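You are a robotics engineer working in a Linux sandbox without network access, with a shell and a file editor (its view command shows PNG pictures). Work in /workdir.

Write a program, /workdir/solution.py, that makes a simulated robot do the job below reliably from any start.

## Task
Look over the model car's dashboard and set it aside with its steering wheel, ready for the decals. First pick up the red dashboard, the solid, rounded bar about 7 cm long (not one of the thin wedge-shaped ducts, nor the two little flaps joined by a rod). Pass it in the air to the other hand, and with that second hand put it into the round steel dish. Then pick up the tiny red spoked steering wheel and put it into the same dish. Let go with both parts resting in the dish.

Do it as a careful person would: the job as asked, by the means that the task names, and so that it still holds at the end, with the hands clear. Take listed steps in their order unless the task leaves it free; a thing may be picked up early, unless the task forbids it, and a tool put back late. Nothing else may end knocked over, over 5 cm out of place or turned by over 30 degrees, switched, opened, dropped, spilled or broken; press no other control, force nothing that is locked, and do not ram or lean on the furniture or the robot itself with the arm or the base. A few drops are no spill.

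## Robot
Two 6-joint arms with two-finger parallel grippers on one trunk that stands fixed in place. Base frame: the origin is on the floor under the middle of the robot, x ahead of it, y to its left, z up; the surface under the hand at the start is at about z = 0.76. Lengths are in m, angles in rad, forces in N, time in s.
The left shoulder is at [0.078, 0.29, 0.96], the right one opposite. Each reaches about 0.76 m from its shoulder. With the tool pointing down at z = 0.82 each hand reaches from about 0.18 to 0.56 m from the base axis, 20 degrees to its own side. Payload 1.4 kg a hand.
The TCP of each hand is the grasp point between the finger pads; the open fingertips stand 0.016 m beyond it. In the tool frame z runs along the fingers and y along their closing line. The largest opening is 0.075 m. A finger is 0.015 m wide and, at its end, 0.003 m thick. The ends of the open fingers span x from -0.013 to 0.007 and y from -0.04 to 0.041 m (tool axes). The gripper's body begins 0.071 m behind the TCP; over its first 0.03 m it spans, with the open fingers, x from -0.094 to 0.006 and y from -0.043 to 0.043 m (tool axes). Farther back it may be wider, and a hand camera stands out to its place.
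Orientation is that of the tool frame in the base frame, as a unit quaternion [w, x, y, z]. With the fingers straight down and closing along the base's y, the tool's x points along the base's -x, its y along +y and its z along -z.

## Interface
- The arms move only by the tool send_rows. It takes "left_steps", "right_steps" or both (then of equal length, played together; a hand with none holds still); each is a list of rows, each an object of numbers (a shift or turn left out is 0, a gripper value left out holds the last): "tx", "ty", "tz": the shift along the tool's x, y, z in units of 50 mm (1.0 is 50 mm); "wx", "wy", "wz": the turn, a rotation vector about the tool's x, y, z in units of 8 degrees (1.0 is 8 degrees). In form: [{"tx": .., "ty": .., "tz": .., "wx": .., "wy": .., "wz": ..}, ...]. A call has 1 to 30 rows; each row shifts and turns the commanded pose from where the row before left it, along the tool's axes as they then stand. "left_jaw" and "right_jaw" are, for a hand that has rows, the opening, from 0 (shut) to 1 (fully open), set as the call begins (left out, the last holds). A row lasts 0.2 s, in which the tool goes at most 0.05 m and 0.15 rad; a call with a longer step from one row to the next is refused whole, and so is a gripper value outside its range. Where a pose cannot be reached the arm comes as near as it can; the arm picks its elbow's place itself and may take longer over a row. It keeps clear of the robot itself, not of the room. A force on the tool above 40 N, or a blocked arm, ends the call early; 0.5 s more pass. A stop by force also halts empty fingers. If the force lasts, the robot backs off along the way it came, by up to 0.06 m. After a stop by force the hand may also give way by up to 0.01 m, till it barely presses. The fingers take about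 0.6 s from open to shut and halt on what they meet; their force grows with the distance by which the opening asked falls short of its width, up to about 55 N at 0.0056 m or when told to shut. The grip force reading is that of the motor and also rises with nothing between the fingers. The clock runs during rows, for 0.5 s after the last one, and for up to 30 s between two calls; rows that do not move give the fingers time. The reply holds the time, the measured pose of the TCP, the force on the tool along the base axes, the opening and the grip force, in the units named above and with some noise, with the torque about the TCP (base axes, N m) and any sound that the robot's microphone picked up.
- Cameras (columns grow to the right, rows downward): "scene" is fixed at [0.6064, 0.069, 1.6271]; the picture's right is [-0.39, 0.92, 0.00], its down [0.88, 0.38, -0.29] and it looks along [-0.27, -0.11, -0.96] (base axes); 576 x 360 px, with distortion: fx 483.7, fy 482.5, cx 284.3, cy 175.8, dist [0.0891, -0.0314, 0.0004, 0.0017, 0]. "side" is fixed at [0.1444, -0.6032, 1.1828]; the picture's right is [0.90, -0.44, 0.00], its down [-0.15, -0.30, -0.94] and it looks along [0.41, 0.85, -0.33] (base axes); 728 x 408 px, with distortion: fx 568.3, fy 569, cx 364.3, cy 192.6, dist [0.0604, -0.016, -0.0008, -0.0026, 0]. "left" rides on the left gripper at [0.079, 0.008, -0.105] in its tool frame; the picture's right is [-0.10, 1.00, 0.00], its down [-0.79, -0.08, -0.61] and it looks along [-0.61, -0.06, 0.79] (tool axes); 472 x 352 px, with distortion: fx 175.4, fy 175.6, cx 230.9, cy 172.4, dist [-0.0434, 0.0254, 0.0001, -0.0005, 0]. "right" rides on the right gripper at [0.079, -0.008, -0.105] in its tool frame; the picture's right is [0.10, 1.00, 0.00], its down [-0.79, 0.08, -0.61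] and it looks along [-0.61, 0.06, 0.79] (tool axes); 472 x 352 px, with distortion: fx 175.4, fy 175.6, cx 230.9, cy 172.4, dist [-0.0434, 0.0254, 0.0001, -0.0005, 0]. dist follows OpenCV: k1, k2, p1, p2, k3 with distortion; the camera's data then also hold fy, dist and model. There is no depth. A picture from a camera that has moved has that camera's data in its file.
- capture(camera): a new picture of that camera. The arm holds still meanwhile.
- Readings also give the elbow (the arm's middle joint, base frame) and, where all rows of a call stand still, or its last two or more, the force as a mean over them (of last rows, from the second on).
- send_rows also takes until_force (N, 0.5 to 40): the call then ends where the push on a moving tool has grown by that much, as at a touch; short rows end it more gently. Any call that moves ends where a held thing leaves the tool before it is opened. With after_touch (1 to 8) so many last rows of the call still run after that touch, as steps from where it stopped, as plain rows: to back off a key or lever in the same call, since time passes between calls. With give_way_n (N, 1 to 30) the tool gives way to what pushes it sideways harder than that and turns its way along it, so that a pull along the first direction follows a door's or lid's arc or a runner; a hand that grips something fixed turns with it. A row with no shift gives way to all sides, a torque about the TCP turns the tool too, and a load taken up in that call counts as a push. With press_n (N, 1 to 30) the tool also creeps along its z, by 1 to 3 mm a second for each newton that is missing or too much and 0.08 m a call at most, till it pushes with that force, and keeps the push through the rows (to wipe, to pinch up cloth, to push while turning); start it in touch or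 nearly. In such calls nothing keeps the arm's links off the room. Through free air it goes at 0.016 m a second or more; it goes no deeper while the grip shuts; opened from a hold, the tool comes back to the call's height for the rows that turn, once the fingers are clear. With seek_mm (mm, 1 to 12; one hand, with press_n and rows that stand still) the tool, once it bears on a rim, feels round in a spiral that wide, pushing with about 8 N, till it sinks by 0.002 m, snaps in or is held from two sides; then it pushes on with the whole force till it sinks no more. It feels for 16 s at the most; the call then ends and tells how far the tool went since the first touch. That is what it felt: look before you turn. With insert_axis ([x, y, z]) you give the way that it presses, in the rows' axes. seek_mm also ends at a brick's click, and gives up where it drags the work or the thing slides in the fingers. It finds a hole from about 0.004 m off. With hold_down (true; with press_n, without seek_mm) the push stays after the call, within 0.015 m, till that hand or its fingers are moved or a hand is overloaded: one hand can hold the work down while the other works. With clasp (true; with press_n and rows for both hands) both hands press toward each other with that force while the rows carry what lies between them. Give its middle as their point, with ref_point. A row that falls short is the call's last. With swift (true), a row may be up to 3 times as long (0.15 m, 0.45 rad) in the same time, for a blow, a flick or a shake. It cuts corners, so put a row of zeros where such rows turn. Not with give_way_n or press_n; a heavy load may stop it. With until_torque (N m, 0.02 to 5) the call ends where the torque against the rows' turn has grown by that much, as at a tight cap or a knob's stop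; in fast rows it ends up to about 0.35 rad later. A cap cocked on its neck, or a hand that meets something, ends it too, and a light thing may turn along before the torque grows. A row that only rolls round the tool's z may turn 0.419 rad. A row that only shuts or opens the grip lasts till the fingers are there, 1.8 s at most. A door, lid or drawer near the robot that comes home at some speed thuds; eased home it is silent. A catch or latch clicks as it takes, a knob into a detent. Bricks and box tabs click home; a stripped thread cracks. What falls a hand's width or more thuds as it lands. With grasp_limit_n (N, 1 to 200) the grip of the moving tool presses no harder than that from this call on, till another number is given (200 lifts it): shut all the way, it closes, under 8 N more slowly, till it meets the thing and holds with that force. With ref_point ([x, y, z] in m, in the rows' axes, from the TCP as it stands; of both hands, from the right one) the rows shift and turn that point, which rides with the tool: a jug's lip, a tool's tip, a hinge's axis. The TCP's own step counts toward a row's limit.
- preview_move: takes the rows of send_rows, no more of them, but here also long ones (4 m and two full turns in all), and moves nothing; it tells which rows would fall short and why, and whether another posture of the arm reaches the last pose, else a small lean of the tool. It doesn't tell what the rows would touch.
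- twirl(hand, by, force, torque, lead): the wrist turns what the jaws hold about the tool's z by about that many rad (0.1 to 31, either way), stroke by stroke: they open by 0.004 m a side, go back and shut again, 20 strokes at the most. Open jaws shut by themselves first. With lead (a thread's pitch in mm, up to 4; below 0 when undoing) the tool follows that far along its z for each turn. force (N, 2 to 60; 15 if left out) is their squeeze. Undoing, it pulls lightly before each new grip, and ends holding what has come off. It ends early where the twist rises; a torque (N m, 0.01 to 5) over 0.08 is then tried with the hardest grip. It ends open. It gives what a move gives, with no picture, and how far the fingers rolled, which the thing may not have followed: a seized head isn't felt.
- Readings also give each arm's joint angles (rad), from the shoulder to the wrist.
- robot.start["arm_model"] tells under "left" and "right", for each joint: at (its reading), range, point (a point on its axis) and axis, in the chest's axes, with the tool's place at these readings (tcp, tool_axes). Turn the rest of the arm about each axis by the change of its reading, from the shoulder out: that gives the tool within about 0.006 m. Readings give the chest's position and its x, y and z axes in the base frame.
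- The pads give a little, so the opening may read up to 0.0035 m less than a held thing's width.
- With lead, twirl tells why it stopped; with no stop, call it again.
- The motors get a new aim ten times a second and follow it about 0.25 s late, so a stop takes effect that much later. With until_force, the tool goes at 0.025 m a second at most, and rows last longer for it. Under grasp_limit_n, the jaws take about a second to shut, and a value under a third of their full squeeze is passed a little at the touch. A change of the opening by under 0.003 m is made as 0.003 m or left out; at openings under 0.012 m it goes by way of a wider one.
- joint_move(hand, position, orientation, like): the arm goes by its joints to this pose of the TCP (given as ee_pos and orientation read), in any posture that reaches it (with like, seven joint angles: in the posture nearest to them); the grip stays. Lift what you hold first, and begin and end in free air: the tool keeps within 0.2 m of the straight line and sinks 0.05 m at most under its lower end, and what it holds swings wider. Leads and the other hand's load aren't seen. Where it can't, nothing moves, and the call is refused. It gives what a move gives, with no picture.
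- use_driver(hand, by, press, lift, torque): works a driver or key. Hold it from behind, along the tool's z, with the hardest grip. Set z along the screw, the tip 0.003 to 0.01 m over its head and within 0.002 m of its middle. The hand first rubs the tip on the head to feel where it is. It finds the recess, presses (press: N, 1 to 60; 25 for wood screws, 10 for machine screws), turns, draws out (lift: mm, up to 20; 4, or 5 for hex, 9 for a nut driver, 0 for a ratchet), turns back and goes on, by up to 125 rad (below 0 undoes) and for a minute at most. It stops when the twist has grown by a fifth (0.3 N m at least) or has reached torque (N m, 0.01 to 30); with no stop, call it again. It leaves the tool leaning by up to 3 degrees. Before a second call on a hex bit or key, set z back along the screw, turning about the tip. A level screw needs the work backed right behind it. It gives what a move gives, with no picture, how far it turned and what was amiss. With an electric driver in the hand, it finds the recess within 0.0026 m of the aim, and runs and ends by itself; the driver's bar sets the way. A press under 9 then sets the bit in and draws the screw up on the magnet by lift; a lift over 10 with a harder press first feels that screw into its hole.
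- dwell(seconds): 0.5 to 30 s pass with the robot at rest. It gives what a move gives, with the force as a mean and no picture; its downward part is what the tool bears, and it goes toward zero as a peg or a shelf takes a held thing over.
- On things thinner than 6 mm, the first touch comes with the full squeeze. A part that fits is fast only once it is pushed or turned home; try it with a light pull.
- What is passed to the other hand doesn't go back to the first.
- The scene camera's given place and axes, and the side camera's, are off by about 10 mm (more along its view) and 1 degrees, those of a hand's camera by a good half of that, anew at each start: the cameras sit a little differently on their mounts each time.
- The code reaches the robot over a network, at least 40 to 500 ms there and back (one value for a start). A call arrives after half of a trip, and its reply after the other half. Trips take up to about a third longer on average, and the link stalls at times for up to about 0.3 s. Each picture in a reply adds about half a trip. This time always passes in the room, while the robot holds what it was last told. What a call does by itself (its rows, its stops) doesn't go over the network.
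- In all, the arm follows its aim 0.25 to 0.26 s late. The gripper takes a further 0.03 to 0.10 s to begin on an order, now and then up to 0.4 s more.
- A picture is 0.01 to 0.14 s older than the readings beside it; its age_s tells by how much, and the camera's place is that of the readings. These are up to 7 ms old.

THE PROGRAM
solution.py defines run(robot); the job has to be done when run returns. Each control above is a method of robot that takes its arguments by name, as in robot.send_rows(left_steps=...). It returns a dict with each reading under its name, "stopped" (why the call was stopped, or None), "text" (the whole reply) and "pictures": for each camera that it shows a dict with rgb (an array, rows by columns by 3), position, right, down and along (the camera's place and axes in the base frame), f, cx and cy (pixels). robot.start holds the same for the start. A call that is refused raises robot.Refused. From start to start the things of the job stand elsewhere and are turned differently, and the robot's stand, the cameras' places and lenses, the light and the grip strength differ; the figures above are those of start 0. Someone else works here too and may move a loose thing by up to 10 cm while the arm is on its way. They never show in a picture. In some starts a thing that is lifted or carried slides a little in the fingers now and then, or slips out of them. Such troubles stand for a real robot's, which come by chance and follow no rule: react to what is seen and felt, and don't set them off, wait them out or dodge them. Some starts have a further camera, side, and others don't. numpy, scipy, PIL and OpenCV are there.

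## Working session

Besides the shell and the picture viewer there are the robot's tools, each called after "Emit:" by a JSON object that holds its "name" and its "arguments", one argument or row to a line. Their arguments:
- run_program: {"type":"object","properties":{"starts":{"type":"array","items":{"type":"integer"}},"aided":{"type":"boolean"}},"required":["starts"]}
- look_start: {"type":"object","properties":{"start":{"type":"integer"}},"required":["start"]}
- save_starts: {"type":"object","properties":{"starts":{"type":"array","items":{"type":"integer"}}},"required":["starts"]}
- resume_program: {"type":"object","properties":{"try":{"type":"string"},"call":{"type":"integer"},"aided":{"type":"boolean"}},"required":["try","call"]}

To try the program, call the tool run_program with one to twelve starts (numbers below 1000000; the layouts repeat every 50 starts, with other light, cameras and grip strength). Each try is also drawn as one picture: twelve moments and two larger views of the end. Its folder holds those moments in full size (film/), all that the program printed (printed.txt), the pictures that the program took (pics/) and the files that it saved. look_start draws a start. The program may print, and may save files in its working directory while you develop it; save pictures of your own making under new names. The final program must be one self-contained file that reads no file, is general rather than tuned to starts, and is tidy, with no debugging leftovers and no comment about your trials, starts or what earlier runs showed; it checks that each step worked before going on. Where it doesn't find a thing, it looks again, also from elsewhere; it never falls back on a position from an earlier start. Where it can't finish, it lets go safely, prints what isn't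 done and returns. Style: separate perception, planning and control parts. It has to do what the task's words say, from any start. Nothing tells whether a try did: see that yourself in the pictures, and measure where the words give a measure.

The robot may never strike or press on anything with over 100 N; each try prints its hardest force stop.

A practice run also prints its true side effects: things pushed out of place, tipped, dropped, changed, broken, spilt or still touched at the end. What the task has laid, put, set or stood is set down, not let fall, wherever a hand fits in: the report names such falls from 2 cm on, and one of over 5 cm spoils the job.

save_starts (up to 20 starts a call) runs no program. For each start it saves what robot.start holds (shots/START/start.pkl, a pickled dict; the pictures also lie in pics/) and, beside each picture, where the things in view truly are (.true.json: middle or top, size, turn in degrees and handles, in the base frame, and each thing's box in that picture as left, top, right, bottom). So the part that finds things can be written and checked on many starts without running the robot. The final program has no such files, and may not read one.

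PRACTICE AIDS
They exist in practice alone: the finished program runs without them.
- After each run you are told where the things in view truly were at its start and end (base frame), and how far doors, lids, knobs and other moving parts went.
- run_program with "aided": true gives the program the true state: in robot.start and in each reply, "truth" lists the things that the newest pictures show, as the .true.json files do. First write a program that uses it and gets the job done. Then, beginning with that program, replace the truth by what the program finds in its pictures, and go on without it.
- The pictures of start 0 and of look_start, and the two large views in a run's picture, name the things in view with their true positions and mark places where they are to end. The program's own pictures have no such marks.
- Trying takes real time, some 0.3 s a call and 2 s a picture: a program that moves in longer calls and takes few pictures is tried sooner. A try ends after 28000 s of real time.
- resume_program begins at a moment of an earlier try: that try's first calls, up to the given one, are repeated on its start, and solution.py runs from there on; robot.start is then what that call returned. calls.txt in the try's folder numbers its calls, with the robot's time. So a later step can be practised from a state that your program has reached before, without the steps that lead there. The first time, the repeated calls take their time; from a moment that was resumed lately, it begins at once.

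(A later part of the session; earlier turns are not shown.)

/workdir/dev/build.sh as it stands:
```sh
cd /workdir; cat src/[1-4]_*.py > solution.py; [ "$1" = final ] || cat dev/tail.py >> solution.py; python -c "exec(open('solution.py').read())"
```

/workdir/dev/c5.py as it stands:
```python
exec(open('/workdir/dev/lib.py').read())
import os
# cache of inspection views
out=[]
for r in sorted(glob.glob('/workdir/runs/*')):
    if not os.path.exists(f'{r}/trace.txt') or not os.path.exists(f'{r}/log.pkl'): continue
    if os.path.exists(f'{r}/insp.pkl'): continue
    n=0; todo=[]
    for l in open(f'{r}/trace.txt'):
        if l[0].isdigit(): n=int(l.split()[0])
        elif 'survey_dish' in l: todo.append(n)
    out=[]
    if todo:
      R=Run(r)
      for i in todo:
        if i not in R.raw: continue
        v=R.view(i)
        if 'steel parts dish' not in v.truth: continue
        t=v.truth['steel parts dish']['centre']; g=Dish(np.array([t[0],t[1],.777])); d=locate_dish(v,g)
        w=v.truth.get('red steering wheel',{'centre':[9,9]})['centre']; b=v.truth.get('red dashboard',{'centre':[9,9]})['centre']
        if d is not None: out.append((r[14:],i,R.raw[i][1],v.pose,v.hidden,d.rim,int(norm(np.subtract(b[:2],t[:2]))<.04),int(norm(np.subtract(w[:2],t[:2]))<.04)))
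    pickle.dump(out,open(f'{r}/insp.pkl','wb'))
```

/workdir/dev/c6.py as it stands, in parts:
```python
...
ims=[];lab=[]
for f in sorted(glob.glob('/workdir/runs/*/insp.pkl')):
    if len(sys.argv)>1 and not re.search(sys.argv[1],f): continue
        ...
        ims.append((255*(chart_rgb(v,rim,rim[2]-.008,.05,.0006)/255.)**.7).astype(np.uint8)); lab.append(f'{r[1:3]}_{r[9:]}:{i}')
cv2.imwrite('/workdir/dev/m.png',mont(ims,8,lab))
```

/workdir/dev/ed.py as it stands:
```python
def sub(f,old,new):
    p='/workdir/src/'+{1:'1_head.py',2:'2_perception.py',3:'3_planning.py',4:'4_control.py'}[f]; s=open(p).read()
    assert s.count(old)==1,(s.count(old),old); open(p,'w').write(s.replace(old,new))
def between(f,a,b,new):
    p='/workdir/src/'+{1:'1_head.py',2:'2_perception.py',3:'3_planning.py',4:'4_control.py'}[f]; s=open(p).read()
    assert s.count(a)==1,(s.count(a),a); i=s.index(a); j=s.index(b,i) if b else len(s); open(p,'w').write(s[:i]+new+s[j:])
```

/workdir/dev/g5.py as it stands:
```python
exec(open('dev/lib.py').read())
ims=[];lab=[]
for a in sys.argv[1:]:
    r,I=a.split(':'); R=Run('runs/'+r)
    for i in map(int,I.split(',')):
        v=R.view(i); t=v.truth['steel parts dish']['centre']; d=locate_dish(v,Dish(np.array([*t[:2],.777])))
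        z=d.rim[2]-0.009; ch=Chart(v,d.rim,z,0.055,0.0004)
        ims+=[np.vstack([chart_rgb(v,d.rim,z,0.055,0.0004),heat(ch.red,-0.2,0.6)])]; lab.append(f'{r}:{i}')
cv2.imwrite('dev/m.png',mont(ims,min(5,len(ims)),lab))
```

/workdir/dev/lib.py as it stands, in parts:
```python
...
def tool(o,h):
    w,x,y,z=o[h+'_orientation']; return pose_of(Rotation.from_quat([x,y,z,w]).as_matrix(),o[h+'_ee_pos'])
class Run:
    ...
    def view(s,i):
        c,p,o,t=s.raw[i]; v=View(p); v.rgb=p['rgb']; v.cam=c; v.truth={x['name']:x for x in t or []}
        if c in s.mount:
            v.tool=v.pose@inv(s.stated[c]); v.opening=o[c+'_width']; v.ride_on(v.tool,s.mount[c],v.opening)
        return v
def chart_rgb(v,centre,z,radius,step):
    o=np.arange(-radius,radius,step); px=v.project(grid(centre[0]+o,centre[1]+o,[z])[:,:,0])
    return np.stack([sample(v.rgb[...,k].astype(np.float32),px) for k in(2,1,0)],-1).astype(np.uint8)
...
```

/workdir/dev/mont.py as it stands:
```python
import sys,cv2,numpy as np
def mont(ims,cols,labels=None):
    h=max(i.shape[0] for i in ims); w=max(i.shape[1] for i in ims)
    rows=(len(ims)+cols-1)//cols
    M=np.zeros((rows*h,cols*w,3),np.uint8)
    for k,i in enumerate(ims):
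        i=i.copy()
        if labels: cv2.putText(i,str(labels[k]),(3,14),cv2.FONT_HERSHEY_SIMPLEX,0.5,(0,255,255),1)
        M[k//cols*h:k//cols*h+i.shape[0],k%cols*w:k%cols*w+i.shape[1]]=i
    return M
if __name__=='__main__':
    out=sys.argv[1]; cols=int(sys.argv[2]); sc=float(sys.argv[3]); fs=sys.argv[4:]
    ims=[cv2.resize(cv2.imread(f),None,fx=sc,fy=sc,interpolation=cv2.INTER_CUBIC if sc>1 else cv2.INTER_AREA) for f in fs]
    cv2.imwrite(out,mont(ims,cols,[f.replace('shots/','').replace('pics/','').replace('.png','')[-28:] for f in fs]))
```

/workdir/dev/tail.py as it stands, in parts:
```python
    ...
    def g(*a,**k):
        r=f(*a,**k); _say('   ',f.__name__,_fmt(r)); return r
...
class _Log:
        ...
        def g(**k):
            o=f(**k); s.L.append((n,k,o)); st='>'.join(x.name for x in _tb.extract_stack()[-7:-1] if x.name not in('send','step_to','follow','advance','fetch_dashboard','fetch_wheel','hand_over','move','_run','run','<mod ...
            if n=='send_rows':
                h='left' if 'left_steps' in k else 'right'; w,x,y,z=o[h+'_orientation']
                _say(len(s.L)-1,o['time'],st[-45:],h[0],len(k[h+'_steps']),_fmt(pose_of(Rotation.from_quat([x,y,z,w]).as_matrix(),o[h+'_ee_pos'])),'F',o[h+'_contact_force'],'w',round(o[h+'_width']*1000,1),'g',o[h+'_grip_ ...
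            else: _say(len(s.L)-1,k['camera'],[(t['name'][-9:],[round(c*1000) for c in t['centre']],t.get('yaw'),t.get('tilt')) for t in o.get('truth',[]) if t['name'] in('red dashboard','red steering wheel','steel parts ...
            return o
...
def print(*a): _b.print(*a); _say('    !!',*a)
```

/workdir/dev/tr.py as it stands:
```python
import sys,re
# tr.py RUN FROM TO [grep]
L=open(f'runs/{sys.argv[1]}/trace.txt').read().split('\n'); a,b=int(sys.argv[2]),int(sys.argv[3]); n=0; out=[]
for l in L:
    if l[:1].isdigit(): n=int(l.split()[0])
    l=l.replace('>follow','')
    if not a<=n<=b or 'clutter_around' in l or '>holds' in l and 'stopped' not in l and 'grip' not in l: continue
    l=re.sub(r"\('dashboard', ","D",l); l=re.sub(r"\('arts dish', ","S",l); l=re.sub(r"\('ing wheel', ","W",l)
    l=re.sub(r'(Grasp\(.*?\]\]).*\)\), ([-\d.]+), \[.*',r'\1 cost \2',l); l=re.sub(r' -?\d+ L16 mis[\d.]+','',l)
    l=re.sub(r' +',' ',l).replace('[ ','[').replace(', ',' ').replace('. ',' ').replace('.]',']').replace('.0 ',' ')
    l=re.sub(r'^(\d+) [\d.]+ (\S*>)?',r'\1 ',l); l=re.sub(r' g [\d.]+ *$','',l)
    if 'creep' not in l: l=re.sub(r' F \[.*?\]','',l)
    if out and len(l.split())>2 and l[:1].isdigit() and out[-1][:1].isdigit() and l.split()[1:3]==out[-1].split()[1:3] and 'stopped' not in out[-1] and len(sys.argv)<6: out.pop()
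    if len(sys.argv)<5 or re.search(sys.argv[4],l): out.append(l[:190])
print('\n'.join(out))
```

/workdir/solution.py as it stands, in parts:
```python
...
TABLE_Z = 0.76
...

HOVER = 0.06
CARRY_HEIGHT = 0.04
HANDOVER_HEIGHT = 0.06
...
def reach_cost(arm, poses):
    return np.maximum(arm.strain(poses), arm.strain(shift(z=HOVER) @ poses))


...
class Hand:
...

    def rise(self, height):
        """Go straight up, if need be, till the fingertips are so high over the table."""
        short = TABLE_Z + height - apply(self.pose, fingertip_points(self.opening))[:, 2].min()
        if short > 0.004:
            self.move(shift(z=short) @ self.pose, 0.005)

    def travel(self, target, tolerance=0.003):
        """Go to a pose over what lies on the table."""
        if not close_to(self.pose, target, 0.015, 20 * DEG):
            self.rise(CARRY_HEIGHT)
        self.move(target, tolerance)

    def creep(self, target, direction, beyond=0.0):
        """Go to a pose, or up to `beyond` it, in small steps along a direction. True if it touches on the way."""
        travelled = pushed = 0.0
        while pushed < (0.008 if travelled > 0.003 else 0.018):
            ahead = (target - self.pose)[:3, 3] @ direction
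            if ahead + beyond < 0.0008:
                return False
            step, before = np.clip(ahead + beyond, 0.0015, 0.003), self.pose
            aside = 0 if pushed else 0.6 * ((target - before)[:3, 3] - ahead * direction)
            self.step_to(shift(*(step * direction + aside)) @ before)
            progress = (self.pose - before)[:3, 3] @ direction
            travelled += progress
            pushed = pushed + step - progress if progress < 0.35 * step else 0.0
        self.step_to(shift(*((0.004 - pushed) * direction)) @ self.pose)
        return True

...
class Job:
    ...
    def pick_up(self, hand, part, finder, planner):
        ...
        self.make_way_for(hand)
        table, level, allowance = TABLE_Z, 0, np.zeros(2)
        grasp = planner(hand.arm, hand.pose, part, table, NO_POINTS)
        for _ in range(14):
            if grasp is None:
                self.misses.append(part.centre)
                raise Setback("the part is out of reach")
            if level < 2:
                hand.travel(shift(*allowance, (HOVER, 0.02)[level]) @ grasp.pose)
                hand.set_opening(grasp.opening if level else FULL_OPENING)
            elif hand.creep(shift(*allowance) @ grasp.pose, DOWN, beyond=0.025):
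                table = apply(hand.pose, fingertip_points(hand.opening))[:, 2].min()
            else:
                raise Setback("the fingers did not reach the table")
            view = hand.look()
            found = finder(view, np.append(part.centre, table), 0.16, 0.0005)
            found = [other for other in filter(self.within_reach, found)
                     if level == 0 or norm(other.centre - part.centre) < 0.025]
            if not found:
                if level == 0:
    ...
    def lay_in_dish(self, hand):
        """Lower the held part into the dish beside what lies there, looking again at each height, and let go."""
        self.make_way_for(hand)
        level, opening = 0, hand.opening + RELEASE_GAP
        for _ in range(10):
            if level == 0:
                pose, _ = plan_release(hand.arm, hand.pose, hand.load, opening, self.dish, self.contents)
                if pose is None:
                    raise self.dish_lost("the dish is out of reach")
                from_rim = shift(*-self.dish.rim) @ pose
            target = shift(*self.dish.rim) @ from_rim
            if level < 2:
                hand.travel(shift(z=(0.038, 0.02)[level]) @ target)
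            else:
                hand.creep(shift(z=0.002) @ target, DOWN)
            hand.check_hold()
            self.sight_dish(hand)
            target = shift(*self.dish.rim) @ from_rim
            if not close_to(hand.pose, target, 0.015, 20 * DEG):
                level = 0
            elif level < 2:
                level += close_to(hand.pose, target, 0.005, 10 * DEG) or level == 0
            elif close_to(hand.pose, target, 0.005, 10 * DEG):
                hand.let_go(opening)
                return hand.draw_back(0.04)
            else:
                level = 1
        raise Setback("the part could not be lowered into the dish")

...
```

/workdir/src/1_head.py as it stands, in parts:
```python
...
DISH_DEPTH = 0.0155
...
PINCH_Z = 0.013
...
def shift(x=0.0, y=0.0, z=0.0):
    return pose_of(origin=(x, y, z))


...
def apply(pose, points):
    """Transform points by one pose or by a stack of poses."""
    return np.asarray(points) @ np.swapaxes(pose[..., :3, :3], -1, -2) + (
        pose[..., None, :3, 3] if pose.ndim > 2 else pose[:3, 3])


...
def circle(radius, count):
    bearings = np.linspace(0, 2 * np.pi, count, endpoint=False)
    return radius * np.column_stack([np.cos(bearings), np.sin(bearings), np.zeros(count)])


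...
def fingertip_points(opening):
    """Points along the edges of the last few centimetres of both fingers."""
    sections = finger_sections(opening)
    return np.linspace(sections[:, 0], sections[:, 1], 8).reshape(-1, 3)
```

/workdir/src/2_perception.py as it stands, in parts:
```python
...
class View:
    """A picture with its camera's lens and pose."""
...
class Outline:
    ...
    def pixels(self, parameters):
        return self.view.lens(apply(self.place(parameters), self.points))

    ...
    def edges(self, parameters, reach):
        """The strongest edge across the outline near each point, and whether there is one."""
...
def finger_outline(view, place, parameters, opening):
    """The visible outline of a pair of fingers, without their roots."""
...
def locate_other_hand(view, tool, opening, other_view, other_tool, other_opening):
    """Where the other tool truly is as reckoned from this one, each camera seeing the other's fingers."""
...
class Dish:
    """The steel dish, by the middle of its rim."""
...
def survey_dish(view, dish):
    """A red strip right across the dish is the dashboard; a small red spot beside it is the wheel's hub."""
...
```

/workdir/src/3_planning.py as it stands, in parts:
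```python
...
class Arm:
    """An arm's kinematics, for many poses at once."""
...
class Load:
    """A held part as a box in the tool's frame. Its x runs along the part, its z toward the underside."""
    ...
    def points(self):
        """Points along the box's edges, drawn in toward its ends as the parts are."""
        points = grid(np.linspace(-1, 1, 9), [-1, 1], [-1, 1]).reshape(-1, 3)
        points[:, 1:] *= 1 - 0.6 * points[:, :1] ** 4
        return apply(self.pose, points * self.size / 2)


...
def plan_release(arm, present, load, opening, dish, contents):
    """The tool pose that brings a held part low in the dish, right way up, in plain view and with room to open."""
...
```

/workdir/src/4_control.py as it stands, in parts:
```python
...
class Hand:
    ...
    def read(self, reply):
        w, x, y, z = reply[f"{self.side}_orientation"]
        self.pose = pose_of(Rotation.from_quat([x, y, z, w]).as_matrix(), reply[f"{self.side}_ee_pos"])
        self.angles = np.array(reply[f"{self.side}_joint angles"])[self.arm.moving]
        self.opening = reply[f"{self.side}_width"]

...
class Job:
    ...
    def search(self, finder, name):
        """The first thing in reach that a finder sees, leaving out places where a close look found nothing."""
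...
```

```bash
cd /workdir && python dev/c5.py && cat > dev/c7.py <<'E'
exec(open('/workdir/dev/lib.py').read())
import re
ims=[];lab=[];H=[]
for f in sorted(glob.glob('/workdir/runs/*/insp.pkl')):
    if len(sys.argv)>1 and not re.search(sys.argv[1],f): continue
    for r,i,p,pose,hid,rim,b,w in pickle.load(open(f,'rb'))[:1]:
        v=View(p); v.pose=pose; v.hidden=hid; v.rgb=p['rgb']; d=Dish(rim); c=survey_dish(v,d)
        a=Arm(pickle.load(open(f.replace('insp','log'),'rb'))[0][2],'right'); load=Load(shift(z=PINCH_Z),(.016,.016,.003))
        P,cost=plan_release(a,a.tool,load,.025,d,c); h=(P@load.pose)[2,3]-rim[2]+DISH_DEPTH; H.append(h)
        im=(255*(chart_rgb(v,rim,rim[2]-.008,.05,.0005)/255.)**.7).astype(np.uint8)
        for pts,col in((c.points[::7],(0,255,255)),(apply(P,load.points())[:,:2]-rim[:2],(255,0,0)),(apply(P,fingertip_points(.025)[::3])[:,:2]-rim[:2],(0,255,0))):
            for q in pts: cv2.circle(im,tuple(((q[::-1]+.05)/.0005).astype(int).tolist()),1 if col[2]==0 else 0,col,-1)
        ims.append(im); lab.append(f'{r[1:3]}_{r[9:]} h{h*1000:.0f}')
cv2.imwrite('/workdir/dev/m.png',mont(ims,6,lab)); print((np.sort(H)*1000).round())
E
python dev/c7.py
```

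```text
[ 4.  5.  5.  6.  6.  6.  6.  6.  7.  8.  8.  9.  9.  9.  9.  9.  9. 10. 11. 12. 14. 14.]
```

View /workdir/dev/m.png

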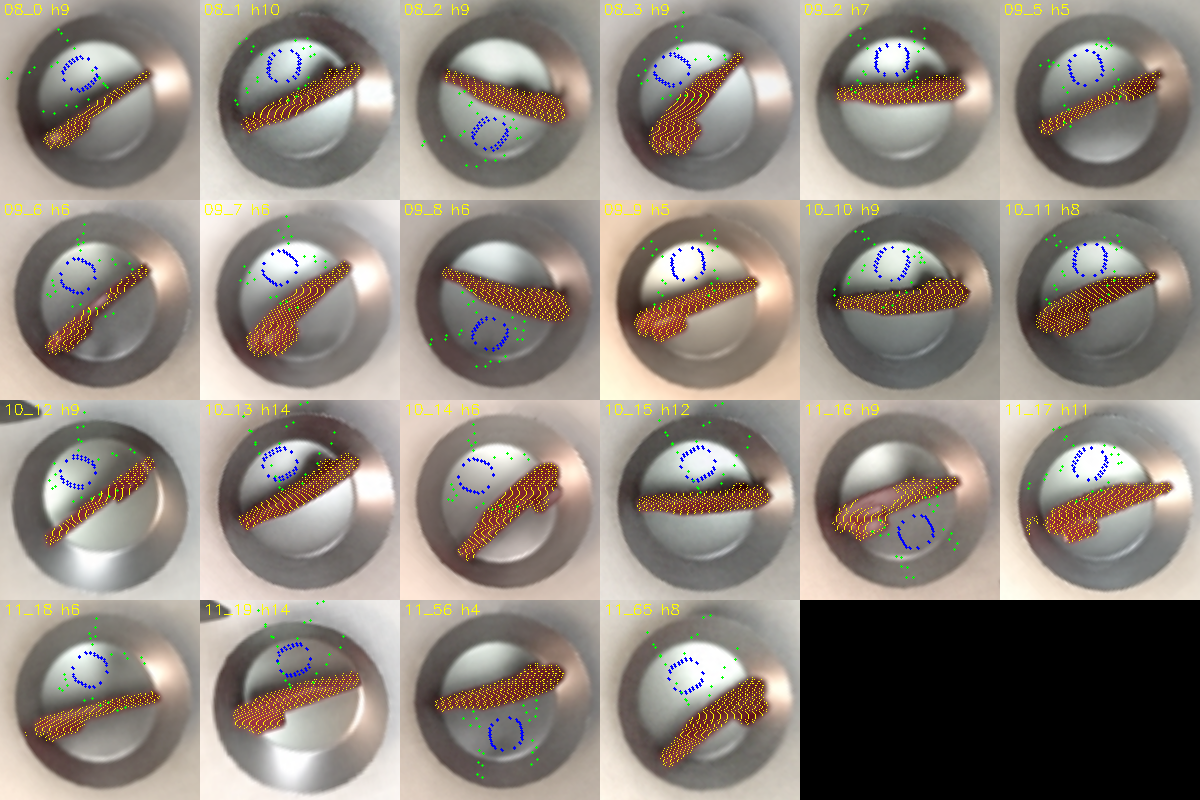

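```bash
cd /workdir && python - <<'E'
exec(open('/workdir/dev/ed.py').read())
between(4,'    def creep(self','''            step, before = ''','''    def creep(self, target, direction, beyond=0.0):
        """Go to a pose, or up to `beyond` it, in small steps along a direction. True if it touches on the way.

        A touch shows as the arm no longer following. Friction stalls it too, so it is pushed further
        before that is believed at the outset or far from the target.
        """
        travelled = pushed = ahead = 0.0
        while pushed < (0.008 if travelled > 0.003 and ahead < 0.007 else 0.018):
            ahead = (target - self.pose)[:3, 3] @ direction
            if ahead + beyond < 0.0008:
                return False
''')
between(4,'    def rise(self, height):','''        if short > 0.004''','''    def tip_height(self, pose):
        return apply(pose, fingertip_points(self.opening))[:, 2].min()

    def rise(self, height):
        """Go straight up, if need be, till the fingertips are so high over the table."""
        short = TABLE_Z + height - self.tip_height(self.pose)
''')
sub(4,'''table = apply(hand.pose, fingertip_points(hand.opening))[:, 2].min()''','''table = hand.tip_height(hand.pose)''')
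sub(4,'''                hand.travel(shift(z=(0.038, 0.02)[level]) @ target)
''','''                hand.travel(shift(z=self.dish.rim[2] + OVER_RIM[level] - hand.tip_height(target)) @ target)
''')
sub(4,'''(HOVER, 0.02)[level]''','''OVER_PART[level]''')
sub(3,'shift(z=HOVER)','shift(z=OVER_PART[0])')
sub(1,'''HOVER = 0.06
''','''# Fingertip heights at which a hand stops to look on its way down.
OVER_PART = (0.06, 0.02)
OVER_RIM = (0.026, 0.010)
''')
E
sh dev/build.sh; grep -n HOVER solution.py; python - <<'E'
# tip heights of earlier release plans, and how far short of the target true table touches came
exec(open('/workdir/dev/lib.py').read())
import re
for r in sorted(glob.glob('/workdir/runs/01[01]*')):
    L=pickle.load(open(r+'/log.pkl','rb')); T=open(r+'/trace.txt').read(); o=[]
    for pat in('pick_up>grip>set_opening','lay_in_dish>let_go>set_opening'):
        for i,h in re.findall(r'^(\d+) \S+ \S*'+pat+r' (\w)',T,re.M):
            h={'l':'left','r':'right'}[h]; k=int(i)
            while L[k-1][0]!='send_rows':k-=1
            x=L[k-1][2]; o.append(round(apply(tool(x,h),fingertip_points(x[h+'_width']))[:,2].min()*1000-760))
    print(r[14:],o)
E
```

```text
010_start10 [-1, 0, 6, 5]
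010_start11 [0, 7, 9, 10]
010_start12 [1, 0, 10, 4]
010_start13 [4, 0, 1, 6]
010_start14 [1, 0, 9, 7]
010_start15 [0, 1, 7, 7]
011_start16 [0, 0, 6, 4]
011_start17 [1, 0, 21, 17]
011_start18 [1, 0, 10, 3]
011_start19 [5, -1, 8, 5]
011_start56 [-1, 0, 3, 5]
011_start65 [0, 1, 18, 5]
```

```bash
cd /workdir && python - <<'E'
exec(open('/workdir/dev/ed.py').read())
between(4,'    def tip_height(self, pose):','''        if short > 0.004''','''    def lowest(self, pose):
        """Height of the lowest point of the fingers and their load, were the tool at this pose."""
        points = [*fingertip_points(self.opening), *(self.load.points() if self.load else [])]
        return apply(pose, points)[:, 2].min()

    def rise(self, height):
        """Go straight up, if need be, till the fingers and their load are so high over the table."""
        short = TABLE_Z + height - self.lowest(self.pose)
''')
E
sed -i 's/tip_height/lowest/' src/4_control.py; sh dev/build.sh; grep -n "lowest(\|OVER_" solution.py
```

```text
56:OVER_PART = (0.06, 0.02)
57:OVER_RIM = (0.026, 0.010)
59:HANDOVER_HEIGHT = 0.06
60:HANDOVER_SPACING = 0.023
578:    away = np.abs(local[:, 0] - HANDOVER_SPACING)
712:    return np.maximum(arm.strain(poses), arm.strain(shift(z=OVER_PART[0]) @ poses))
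761:    along = ((0, 0, PINCH_Z) - centre) @ axis + HANDOVER_SPACING + 0.012 * max(axis[2], 0)
772:    places = grid([0.41, 0.44], [-0.04, 0.0, 0.04], [TABLE_Z + HANDOVER_HEIGHT]).reshape(-1, 3)
945:    def lowest(self, pose):
952:        short = TABLE_Z + height - self.lowest(self.pose)
1117:                hand.travel(shift(*allowance, OVER_PART[level]) @ grasp.pose)
1120:                table = hand.lowest(hand.pose)
1228:                hand.travel(shift(z=self.dish.rim[2] + OVER_RIM[level] - hand.lowest(target)) @ target)
```

Emit:
{"name": "run_program", "arguments": {
  "starts": [50,51,52,53,54,55,57,58],
  "aided": true
}}

```text
start 50: the program ran to its end; ended at 321 s after 166 calls; force stops 0; side effects: none; picture: runs/012_start50/film.png
truly, at the start (base frame, m): red dashboard middle [0.486, 0.079, 0.765], turned 161.0 degrees; steel parts dish middle [0.586, -0.059, 0.768], turned 66.0 degrees; red steering wheel middle [0.491, -0.034, 0.762], turned -2.0 degrees; tweezers leaf middle [0.551, -0.25, 0.763], turned to -0.0 degrees (shut 0.0, open 4.0); steel tweezers middle [0.556, -0.25, 0.764], turned -90.0 degrees; grey sanding stick middle [0.565, 0.45, 0.762], turned -86.0 degrees; red cabin tub middle [0.606, 0.102, 0.771], turned -70.0 degrees; turntable button middle [0.311, 0.84, 0.776], slid to -0.0 (shut 0.0, open 0.002)
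truly, at the end (base frame, m): red dashboard middle [0.585, -0.062, 0.773], turned 89.0 degrees; steel parts dish middle [0.58, -0.063, 0.768], turned 69.0 degrees; red steering wheel middle [0.564, -0.063, 0.766], turned 18.0 degrees; grey sanding stick middle [0.565, 0.45, 0.762], turned -86.0 degrees; tweezers leaf middle [0.551, -0.25, 0.763], turned to -0.0 degrees (shut 0.0, open 4.0); steel tweezers middle [0.556, -0.25, 0.764], turned -90.0 degrees; open kit box middle [0.485, -0.715, 0.784], turned 180.0 degrees; red body shell middle [0.445, -0.761, 0.782], turned -92.0 degrees; clear window piece middle [0.538, -0.689, 0.767], turned -170.0 degrees
truly, parts that move: tweezers leaf turns from 0 (shut) to 4 (open) degrees: -0 at the start, -0 to -0 on the way, -0 at the end; turntable button slides from 0 (shut) to 2 (open) mm: -0 at the start, -0 to -0 on the way, -0 at the end
Both parts lie in the dish.

start 51: the program ran to its end; ended at 337 s after 187 calls; force stops 0; side effects: none; picture: runs/012_start51/film.png
truly, at the start (base frame, m): red dashboard middle [0.505, 0.044, 0.765], turned -57.0 degrees; steel parts dish middle [0.593, -0.028, 0.768], turned 94.0 degrees; red steering wheel middle [0.536, -0.117, 0.762], turned -136.0 degrees; tweezers leaf middle [0.551, -0.25, 0.763], turned to -0.0 degrees (shut 0.0, open 4.0); steel tweezers middle [0.556, -0.25, 0.764], turned -90.0 degrees; red cabin tub middle [0.606, 0.102, 0.771], turned -70.0 degrees
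truly, at the end (base frame, m): red dashboard middle [0.584, -0.029, 0.771], turned -51.0 degrees; steel parts dish middle [0.584, -0.028, 0.768], turned 95.0 degrees; red steering wheel middle [0.573, -0.038, 0.766], turned 139.0 degrees; grey sanding stick middle [0.565, 0.45, 0.762], turned -86.0 degrees; tweezers leaf middle [0.551, -0.25, 0.763], turned to -0.0 degrees (shut 0.0, open 4.0); steel tweezers middle [0.556, -0.25, 0.764], turned -90.0 degrees; open kit box middle [0.485, -0.715, 0.784], turned 180.0 degrees; red body shell middle [0.445, -0.761, 0.782], turned -92.0 degrees; clear window piece middle [0.538, -0.689, 0.767], turned -170.0 degrees; rear silver model wheel middle [0.513, -0.737, 0.767], turned -90.0 degrees; rear model tyre middle [0.513, -0.737, 0.767], turned -90.0 degrees
truly, parts that move: tweezers leaf turns from 0 (shut) to 4 (open) degrees: -0 at the start, -0 to -0 on the way, -0 at the end
Both parts lie in the dish.

start 52: the program ran to its end; ended at 364 s after 176 calls; force stops 0; side effects: none; picture: runs/012_start52/film.png
truly, at the start (base frame, m): red dashboard middle [0.552, -0.003, 0.765], turned -57.0 degrees; steel parts dish middle [0.625, -0.131, 0.768], turned -137.0 degrees; red steering wheel middle [0.573, -0.226, 0.762], turned -145.0 degrees; tweezers leaf middle [0.602, -0.3, 0.763], turned to -0.0 degrees (shut 0.0, open 4.0); steel tweezers middle [0.606, -0.3, 0.764], turned -90.0 degrees; red cabin tub middle [0.656, 0.053, 0.771], turned -70.0 degrees
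truly, at the end (base frame, m): red dashboard middle [0.623, -0.135, 0.769], turned -72.0 degrees; steel parts dish middle [0.621, -0.137, 0.768], turned -135.0 degrees; red steering wheel middle [0.603, -0.142, 0.766], turned -1.0 degrees; grey sanding stick middle [0.615, 0.4, 0.762], turned -86.0 degrees; tweezers leaf middle [0.602, -0.3, 0.763], turned to -0.0 degrees (shut 0.0, open 4.0); steel tweezers middle [0.606, -0.3, 0.764], turned -90.0 degrees
truly, parts that move: tweezers leaf turns from 0 (shut) to 4 (open) degrees: -0 at the start, -0 to -0 on the way, -0 at the end
Both parts lie in the dish.

start 53: the program ran to its end; ended at 296 s after 157 calls; force stops 0; side effects: none; picture: runs/012_start53/film.png
truly, at the start (base frame, m): red dashboard middle [0.429, 0.166, 0.765], turned -149.0 degrees; steel parts dish middle [0.579, -0.03, 0.768], turned 105.0 degrees; red steering wheel middle [0.505, -0.228, 0.762], turned -55.0 degrees; tweezers leaf middle [0.551, -0.25, 0.763], turned to -0.0 degrees (shut 0.0, open 4.0); steel tweezers middle [0.556, -0.25, 0.764], turned -90.0 degrees; red cabin tub middle [0.606, 0.102, 0.771], turned -70.0 degrees
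truly, at the end (base frame, m): red dashboard middle [0.583, -0.028, 0.773], turned 121.0 degrees; steel parts dish middle [0.581, -0.031, 0.768], turned 108.0 degrees; red steering wheel middle [0.569, -0.042, 0.766], turned 68.0 degrees; grey sanding stick middle [0.565, 0.45, 0.762], turned -86.0 degrees; tweezers leaf middle [0.551, -0.25, 0.763], turned to -0.0 degrees (shut 0.0, open 4.0); steel tweezers middle [0.556, -0.25, 0.764], turned -90.0 degrees; open kit box middle [0.485, -0.715, 0.784], turned 180.0 degrees; red body shell middle [0.445, -0.761, 0.782], turned -92.0 degrees; clear window piece middle [0.538, -0.689, 0.767], turned -170.0 degrees
truly, parts that move: tweezers leaf turns from 0 (shut) to 4 (open) degrees: -0 at the start, -0 to -0 on the way, -0 at the end
Both parts lie in the dish.

start 54: the program ran to its end; ended at 321 s after 162 calls; force stops 0; side effects: none; picture: runs/012_start54/film.png
truly, at the start (base frame, m): red dashboard middle [0.424, 0.111, 0.765], turned -141.0 degrees; steel parts dish middle [0.521, -0.079, 0.768], turned -6.0 degrees; red steering wheel middle [0.344, -0.167, 0.762], turned -22.0 degrees; tweezers leaf middle [0.501, -0.25, 0.763], turned to -0.0 degrees (shut 0.0, open 4.0); steel tweezers middle [0.506, -0.25, 0.764], turned -90.0 degrees; grey sanding stick middle [0.515, 0.45, 0.762], turned -86.0 degrees; red cabin tub middle [0.556, 0.102, 0.771], turned -70.0 degrees; kit box lid middle [0.645, -0.432, 0.78], turned 0.0 degrees; black chassis pan middle [0.717, -0.105, 0.77], turned -90.0 degrees; steel paint stirrer middle [0.582, 0.628, 0.761], turned 0.0 degrees
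truly, at the end (base frame, m): red dashboard middle [0.526, -0.077, 0.771], turned 131.0 degrees; steel parts dish middle [0.521, -0.077, 0.768], turned -5.0 degrees; red steering wheel middle [0.51, -0.089, 0.766], turned 31.0 degrees; grey sanding stick middle [0.515, 0.45, 0.762], turned -86.0 degrees; tweezers leaf middle [0.501, -0.25, 0.763], turned to -0.0 degrees (shut 0.0, open 4.0); steel tweezers middle [0.506, -0.25, 0.764], turned -90.0 degrees; open kit box middle [0.435, -0.715, 0.784], turned 180.0 degrees; red body shell middle [0.395, -0.761, 0.782], turned -92.0 degrees; clear window piece middle [0.488, -0.689, 0.767], turned -170.0 degrees; rear silver model wheel middle [0.463, -0.737, 0.767], turned -90.0 degrees; rear model tyre middle [0.463, -0.737, 0.767], turned -90.0 degrees; kit box lid middle [0.645, -0.432, 0.78], turned 0.0 degrees; front silver model wheel middle [0.505, -0.72, 0.765], turned -90.0 degrees; steel paint stirrer middle [0.582, 0.628, 0.761], turned 0.0 degrees
truly, parts that move: tweezers leaf turns from 0 (shut) to 4 (open) degrees: -0 at the start, -0 to -0 on the way, -0 at the end
Both parts lie in the dish.

start 55: the program ran to its end; ended at 299 s after 155 calls; force stops 0; side effects: none; picture: runs/012_start55/film.png
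truly, at the start (base frame, m): red dashboard middle [0.432, 0.015, 0.765], turned -16.0 degrees; steel parts dish middle [0.531, -0.12, 0.768], turned 134.0 degrees; red steering wheel middle [0.477, -0.331, 0.762], turned -173.0 degrees; tweezers leaf middle [0.502, -0.3, 0.763], turned to -0.0 degrees (shut 0.0, open 4.0); steel tweezers middle [0.506, -0.3, 0.764], turned -90.0 degrees; grey sanding stick middle [0.515, 0.4, 0.762], turned -86.0 degrees; kit box lid middle [0.645, -0.482, 0.78], turned 0.0 degrees; wide green paintbrush middle [0.596, 0.633, 0.763], turned -2.0 degrees; turntable platter middle [0.37, 0.79, 0.789], turned to 0.0 degrees (shut 0.0, open 360.0); black chassis pan middle [0.717, -0.155, 0.77], turned -90.0 degrees; display turntable middle [0.359, 0.79, 0.773], turned -90.0 degrees; fine blue paintbrush middle [0.601, 0.658, 0.763], turned -6.0 degrees
truly, at the end (base frame, m): red dashboard middle [0.522, -0.122, 0.77], turned 117.0 degrees; steel parts dish middle [0.528, -0.121, 0.768], turned 133.0 degrees; red steering wheel middle [0.543, -0.107, 0.766], turned -140.0 degrees; grey sanding stick middle [0.515, 0.4, 0.762], turned -86.0 degrees; tweezers leaf middle [0.502, -0.3, 0.763], turned to -0.0 degrees (shut 0.0, open 4.0); steel tweezers middle [0.506, -0.3, 0.764], turned -90.0 degrees; steel paint stirrer middle [0.581, 0.578, 0.761], turned 0.0 degrees; kit box lid middle [0.645, -0.482, 0.78], turned 0.0 degrees; open kit box middle [0.435, -0.765, 0.784], turned -180.0 degrees; clear window piece middle [0.488, -0.739, 0.767], turned -170.0 degrees; yellow cement brush middle [0.601, 0.606, 0.763], turned 3.0 degrees; red body shell middle [0.395, -0.81, 0.782], turned -92.0 degrees
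truly, parts that move: tweezers leaf turns from 0 (shut) to 4 (open) degrees: -0 at the start, -0 to -0 on the way, -0 at the end; turntable platter turns from 0 (shut) to 360 (open) degrees: 0 at the start, 0 to 0 on the way, 0 at the end
Both parts lie in the dish.

start 57: the program ran to its end; ended at 313 s after 168 calls; force stops 0; side effects: none; picture: runs/012_start57/film.png
truly, at the start (base frame, m): red dashboard middle [0.448, 0.146, 0.765], turned -125.0 degrees; steel parts dish middle [0.539, -0.018, 0.768], turned 101.0 degrees; red steering wheel middle [0.452, 0.021, 0.762], turned -124.0 degrees; red cabin tub middle [0.556, 0.152, 0.771], turned -70.0 degrees; steel tweezers middle [0.506, -0.2, 0.764], turned -90.0 degrees; tweezers leaf middle [0.501, -0.2, 0.763], turned to -0.0 degrees (shut 0.0, open 4.0); grey sanding stick middle [0.515, 0.5, 0.762], turned -86.0 degrees; red car seat middle [0.675, 0.301, 0.771], turned -150.0 degrees; left-hand red intake duct middle [0.697, 0.265, 0.765], turned -52.0 degrees; small clear bag middle [0.68, 0.088, 0.763]
truly, at the end (base frame, m): red dashboard middle [0.536, -0.024, 0.772], turned 134.0 degrees; steel parts dish middle [0.536, -0.023, 0.768], turned 101.0 degrees; red steering wheel middle [0.521, -0.036, 0.766], turned 119.0 degrees; grey sanding stick middle [0.515, 0.5, 0.762], turned -86.0 degrees; open kit box middle [0.435, -0.665, 0.784], turned 180.0 degrees; red body shell middle [0.395, -0.711, 0.782], turned -92.0 degrees; clear window piece middle [0.488, -0.639, 0.767], turned -170.0 degrees; tweezers leaf middle [0.501, -0.2, 0.763], turned to -0.0 degrees (shut 0.0, open 4.0); rear silver model wheel middle [0.463, -0.687, 0.767], turned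 -90.0 degrees; steel tweezers middle [0.506, -0.2, 0.764], turned -90.0 degrees; rear model tyre middle [0.463, -0.687, 0.767], turned -90.0 degrees; front silver model wheel middle [0.505, -0.67, 0.765], turned -90.0 degrees; rear silver model wheel middle [0.501, -0.71, 0.767], turned -90.0 degrees; kit box lid middle [0.645, -0.382, 0.78], turned 0.0 degrees; rear model tyre middle [0.501, -0.71, 0.767], turned -90.0 degrees; front silver model wheel middle [0.485, -0.745, 0.765], turned -90.0 degrees
truly, parts that move: tweezers leaf turns from 0 (shut) to 4 (open) degrees: -0 at the start, -0 to -0 on the way, -0 at the end
Both parts lie in the dish.

start 58: the program ran to its end; ended at 326 s after 166 calls; force stops 0; side effects: none; picture: runs/012_start58/film.png
truly, at the start (base frame, m): red dashboard middle [0.431, 0.148, 0.765], turned 44.0 degrees; steel parts dish middle [0.59, -0.088, 0.768], turned 118.0 degrees; red steering wheel middle [0.492, -0.059, 0.762], turned -35.0 degrees; grey sanding stick middle [0.565, 0.45, 0.762], turned -86.0 degrees; steel tweezers middle [0.556, -0.25, 0.764], turned -90.0 degrees; tweezers leaf middle [0.551, -0.25, 0.763], turned to -0.0 degrees (shut 0.0, open 4.0); turntable button middle [0.311, 0.84, 0.776], slid to -0.0 (shut 0.0, open 0.002)
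truly, at the end (base frame, m): red dashboard middle [0.599, -0.088, 0.77], turned -80.0 degrees; steel parts dish middle [0.59, -0.089, 0.768], turned 119.0 degrees; red steering wheel middle [0.576, -0.086, 0.766], turned 4.0 degrees; grey sanding stick middle [0.565, 0.45, 0.762], turned -86.0 degrees; tweezers leaf middle [0.551, -0.25, 0.763], turned to -0.0 degrees (shut 0.0, open 4.0); steel tweezers middle [0.556, -0.25, 0.764], turned -90.0 degrees; open kit box middle [0.485, -0.715, 0.784], turned 180.0 degrees; red body shell middle [0.445, -0.761, 0.782], turned -92.0 degrees; clear window piece middle [0.538, -0.689, 0.767], turned -170.0 degrees
truly, parts that move: tweezers leaf turns from 0 (shut) to 4 (open) degrees: -0 at the start, -0 to -0 on the way, -0 at the end; turntable button slides from 0 (shut) to 2 (open) mm: -0 at the start, -0 to -0 on the way, -0 at the end
Both parts lie in the dish.
```

```bash
cd /workdir && python dev/health.py runs/012*; grep -l "left the tool\|slipped" runs/*/trace.txt; python - <<'E'
# which starts had things moved by someone else / slides in the fingers
exec(open('/workdir/dev/lib.py').read())
for r in sorted(glob.glob('/workdir/runs/009*')+glob.glob('/workdir/runs/01*')):
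    L=pickle.load(open(r+'/log.pkl','rb')); last={}; ev=[]
    for i,(n,k,o) in enumerate(L):
        for t in (o.get('truth') or []) if n!='send_rows' else []:
            c=np.array(t['centre']); nm=t['name']
            if nm in('red dashboard','red steering wheel','steel parts dish'):
                if nm in last and norm(c-last[nm])>.012 and max(c[2],last[nm][2])<.7695: ev.append((nm[-5:],i,round(norm(c-last[nm])*1000)))
                last[nm]=c
    if ev: print(r[14:],ev)
E
```

```text
012_start50 cal [0.9  0.89] ho [0.84 0.85 0.84] ++ drop 5@6 6@19 grips l12.8 r5.8 r15.7 F8 M0.2 
012_start51 cal [0.89 0.94] ho [0.76 0.78 0.72 0.84 0.8 ] ++ drop 3@1 7@17 grips l12.9 r9.0 r16.0 F12 M0.2 
012_start52 cal [0.94 0.91] ho [0.6  0.84 0.81 0.85] ++ drop 6@1 5@15 grips l13.7 r21.5 r16.4 F7 M0.1 
012_start53 cal [0.94 0.95] ho [0.9  0.95 0.98 0.97] ++ drop 5@5 7@16 grips l13.2 r6.0 r16.2 F8 M0.2 
012_start54 cal [0.86 0.88] ho [0.85 0.88 0.99] ++ drop 7@3 2@17 grips l13.2 r6.0 r15.9 F8 M0.2 
012_start55 cal [0.92 0.82] ho [0.86 0.76 0.82] ++ drop 7@2 1@20 grips l12.5 r9.0 r16.8 F8 M0.2 
012_start57 cal [0.9  0.89] ho [0.88 0.89 0.78] ++ drop 3@6 2@19 grips l13.2 r5.9 r16.7 F7 M0.2 
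012_start58 cal [0.92 0.83] ho [0.85 0.88 0.89] ++ drop 8@2 5@15 grips l12.9 r8.8 r16.4 F8 M0.2 
runs/005_start0/trace.txt
runs/006_start0/trace.txt
runs/008_start2/trace.txt
009_start2 [('board', 16, 95)]
009_start6 [('board', 11, 91)]
009_start9 [(' dish', 205, 14)]
010_start10 [('board', 13, 98)]
010_start11 [('board', 15, 79)]
010_start14 [('board', 18, 77)]
012_start50 [('board', 17, 88)]
012_start53 [('board', 13, 80)]
```

```bash
cd /workdir && python dev/tr.py 012_start52 14 84; cat dev/sv.sh; python dev/g5.py $(sh dev/sv.sh 012_start52)
```

```text
16 travel l 5 [[548.2 3.3 797.7] ypr[123 30 176]] w 74.5
17 set_opening l 1 [[549.1 3.5 797.9] ypr[123 30 175]] w 34.3
18 left [D[552 -3 765] -57 0) S[625 -131 768] -137 0) W[573 -226 762] -145 0)]
 find_dashboards (Part([548 9.7] -54 L62 mis3.2))
21 travel l 6 [[549.2 10.1 796.3] ypr[123 29 176]] w 34.3
22 set_opening l 1 [[549.3 10.1 796.4] ypr[123 29 176]] w 34.3
23 left [D[552 -3 765] -57 0) S[625 -131 768] -137 0) W[573 -226 762] -145 0)]
 find_dashboards (Part([548.5 9.4] -54 L63 mis2.7))
37 creep l 6 [[549.5 9.1 776.8] ypr[124 30 176]] F [1.3 -0.4 2.2] w 34.3
38 left [D[552 -3 765] -57 0) S[625 -131 768] -137 0) W[573 -226 762] -145 0)]
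 find_dashboards (Part([548.2 9.3] -55 L64 mis2.5))
39 set_opening l 1 [[551.7 8.7 777.4] ypr[123 30 175]] w 13.7
40 holds l 2 [[554 7.2 781.1] ypr[123 31 175]] w 7.4
42 rise l 6 [[553.7 6.9 817.2] ypr[123 31 175]] w 7.4
44 holds l 2 [[553.7 6.9 817.4] ypr[123 31 175]] w 7.4
 plan_handover ([[418 44.7 829.2] ypr[152 21 -131]] 1.0000)
45 travel l 22 [[416 45.3 826.8] ypr[152 20 -131]] w 7.4
46 set_opening r 1 [[248.3 -421.2 951 ] ypr[180 0 -180]] w 32
49 take_bar r 6 [[362.1 21.7 865.8] ypr[-50 0 -135]] w 32
51 left [D[413 33 813] -48 111) S[625 -131 768] -137 0) W[573 -226 762] -145 0)]
52 right [D[413 33 813] -48 111) S[625 -131 768] -137 0) W[573 -226 762] -145 0)]
 fit_fingers ([[-14 -14.9 -13.4] ypr[3 -6 3]] 0.6011)
 locate_other_hand [[352.6 31.9 884.9] ypr[-48 6 -132]]
 measure_held_bar ([[1.5 -1.2 11.8] ypr[1 23 0]] 0.0130)
53 take_bar r 12 [[384.9 19.3 824.3] ypr[-47 -11 -138]] w 32
55 left [D[413 33 814] -48 111) S[625 -131 768] -137 0) W[573 -226 762] -145 0)]
56 right [D[413 33 814] -48 111) S[625 -131 768] -137 0) W[573 -226 762] -145 0)]
 fit_fingers ([[-14.9 -14.3 -16.4] ypr[2 -5 3]] 0.8382)
 locate_other_hand [[371.1 31.5 842.2] ypr[-45 -5 -135]]
 measure_held_bar ([[1.5 -1.3 11.6] ypr[1 23 0]] 0.0131)
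68 creep r 5 [[408 32.6 804.6] ypr[-47 -11 -139]] F [-2.3 -0.6 1.9] w 32
70 left [D[414 34 814] -48 112) S[625 -131 768] -137 0) W[573 -226 762] -145 0)]
71 right [D[414 34 814] -48 112) S[625 -131 768] -137 0) W[573 -226 762] -145 0)]
 fit_fingers ([[-17.1 -13.9 -17.1] ypr[4 1 2]] 0.8085)
 locate_other_hand [[392.1 46.3 822.2] ypr[-51 -9 -136]]
73 take_bar r 5 [[408.6 36.9 804.6] ypr[-47 -11 -139]] w 32
75 left [D[414 34 815] -47 112) S[625 -131 768] -137 0) W[573 -226 762] -145 0)]
76 right [D[414 34 815] -47 112) S[625 -131 768] -137 0) W[573 -226 762] -145 0)]
 fit_fingers ([[-15.3 -13.7 -16.5] ypr[4 1 2]] 0.8526)
 locate_other_hand [[393.9 49.2 821.8] ypr[-51 -9 -136]]
77 set_opening r 1 [[409.3 37.8 805.5] ypr[-47 -11 -138]] w 21.5
78 holds r 2 [[409.3 37.8 805.6] ypr[-47 -11 -138]] w 21.5
79 set_opening l 1 [[415.8 46.8 828.6] ypr[152 20 -131]] w 23
80 holds r 2 [[409.3 37.9 805.6] ypr[-47 -11 -138]] w 21.5
81 draw_back l 9 [[419 69.6 843.4] ypr[152 20 -131]] w 23
83 holds r 2 [[409.1 39 805.4] ypr[-47 -11 -138]] w 21.5
84 travel l 30 [[250.6 416.5 950.6] ypr[180 1 -180]] w 23
for r in "$@"; do echo -n "$r:"; awk '/^[0-9]/{n=$1} /survey_dish/{printf "%s%s",s,n; s=","}' runs/$r/trace.txt; echo -n " "; done
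```

View /workdir/dev/m.png

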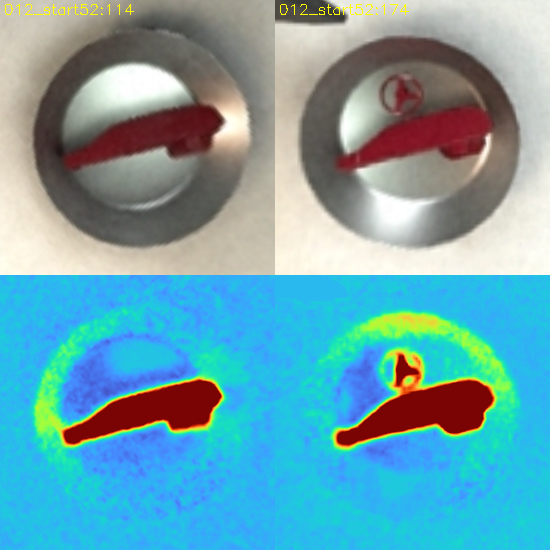

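```bash
cd /workdir && cat > dev/h9.py <<'E'
exec(open('/workdir/dev/lib.py').read())
ims=[];lab=[]
for a in sys.argv[1:]:
    r,i=a.split(':'); i=int(i); R=Run('/workdir/runs/'+r); g,t=R.view(i-1),R.view(i)
    seen=locate_other_hand(g,g.tool,g.opening,t,t.tool,t.opening)
    for v,place,op in((g,inv(g.pose)@seen,t.opening),(t,inv(t.pose)@t.tool@inv(seen)@g.tool,g.opening)):
        o=finger_outline(v,lambda p:place,None,op); e,f=o.edges(None,2); px=o.pixels(None); ok=f&(np.abs(((px-e)*o.normals).sum(1))<.8); K=3
        im=cv2.resize((255*(v.rgb[...,::-1]/255.)**0.7).astype(np.uint8),None,fx=K,fy=K,interpolation=cv2.INTER_CUBIC)
        for p,k in zip(px,ok): cv2.circle(im,tuple(((p+.5)*K).astype(int).tolist()),2,(0,255,0) if k else (255,0,255),-1)
        ims.append(im[60*K:260*K,130*K:340*K]); lab.append(f'{a} {ok.sum()}/{len(ok)}')
cv2.imwrite('/workdir/dev/m.png',mont(ims,2,lab))
E
python dev/h9.py 012_start52:52 012_start52:56
```

```text
(no output)
```

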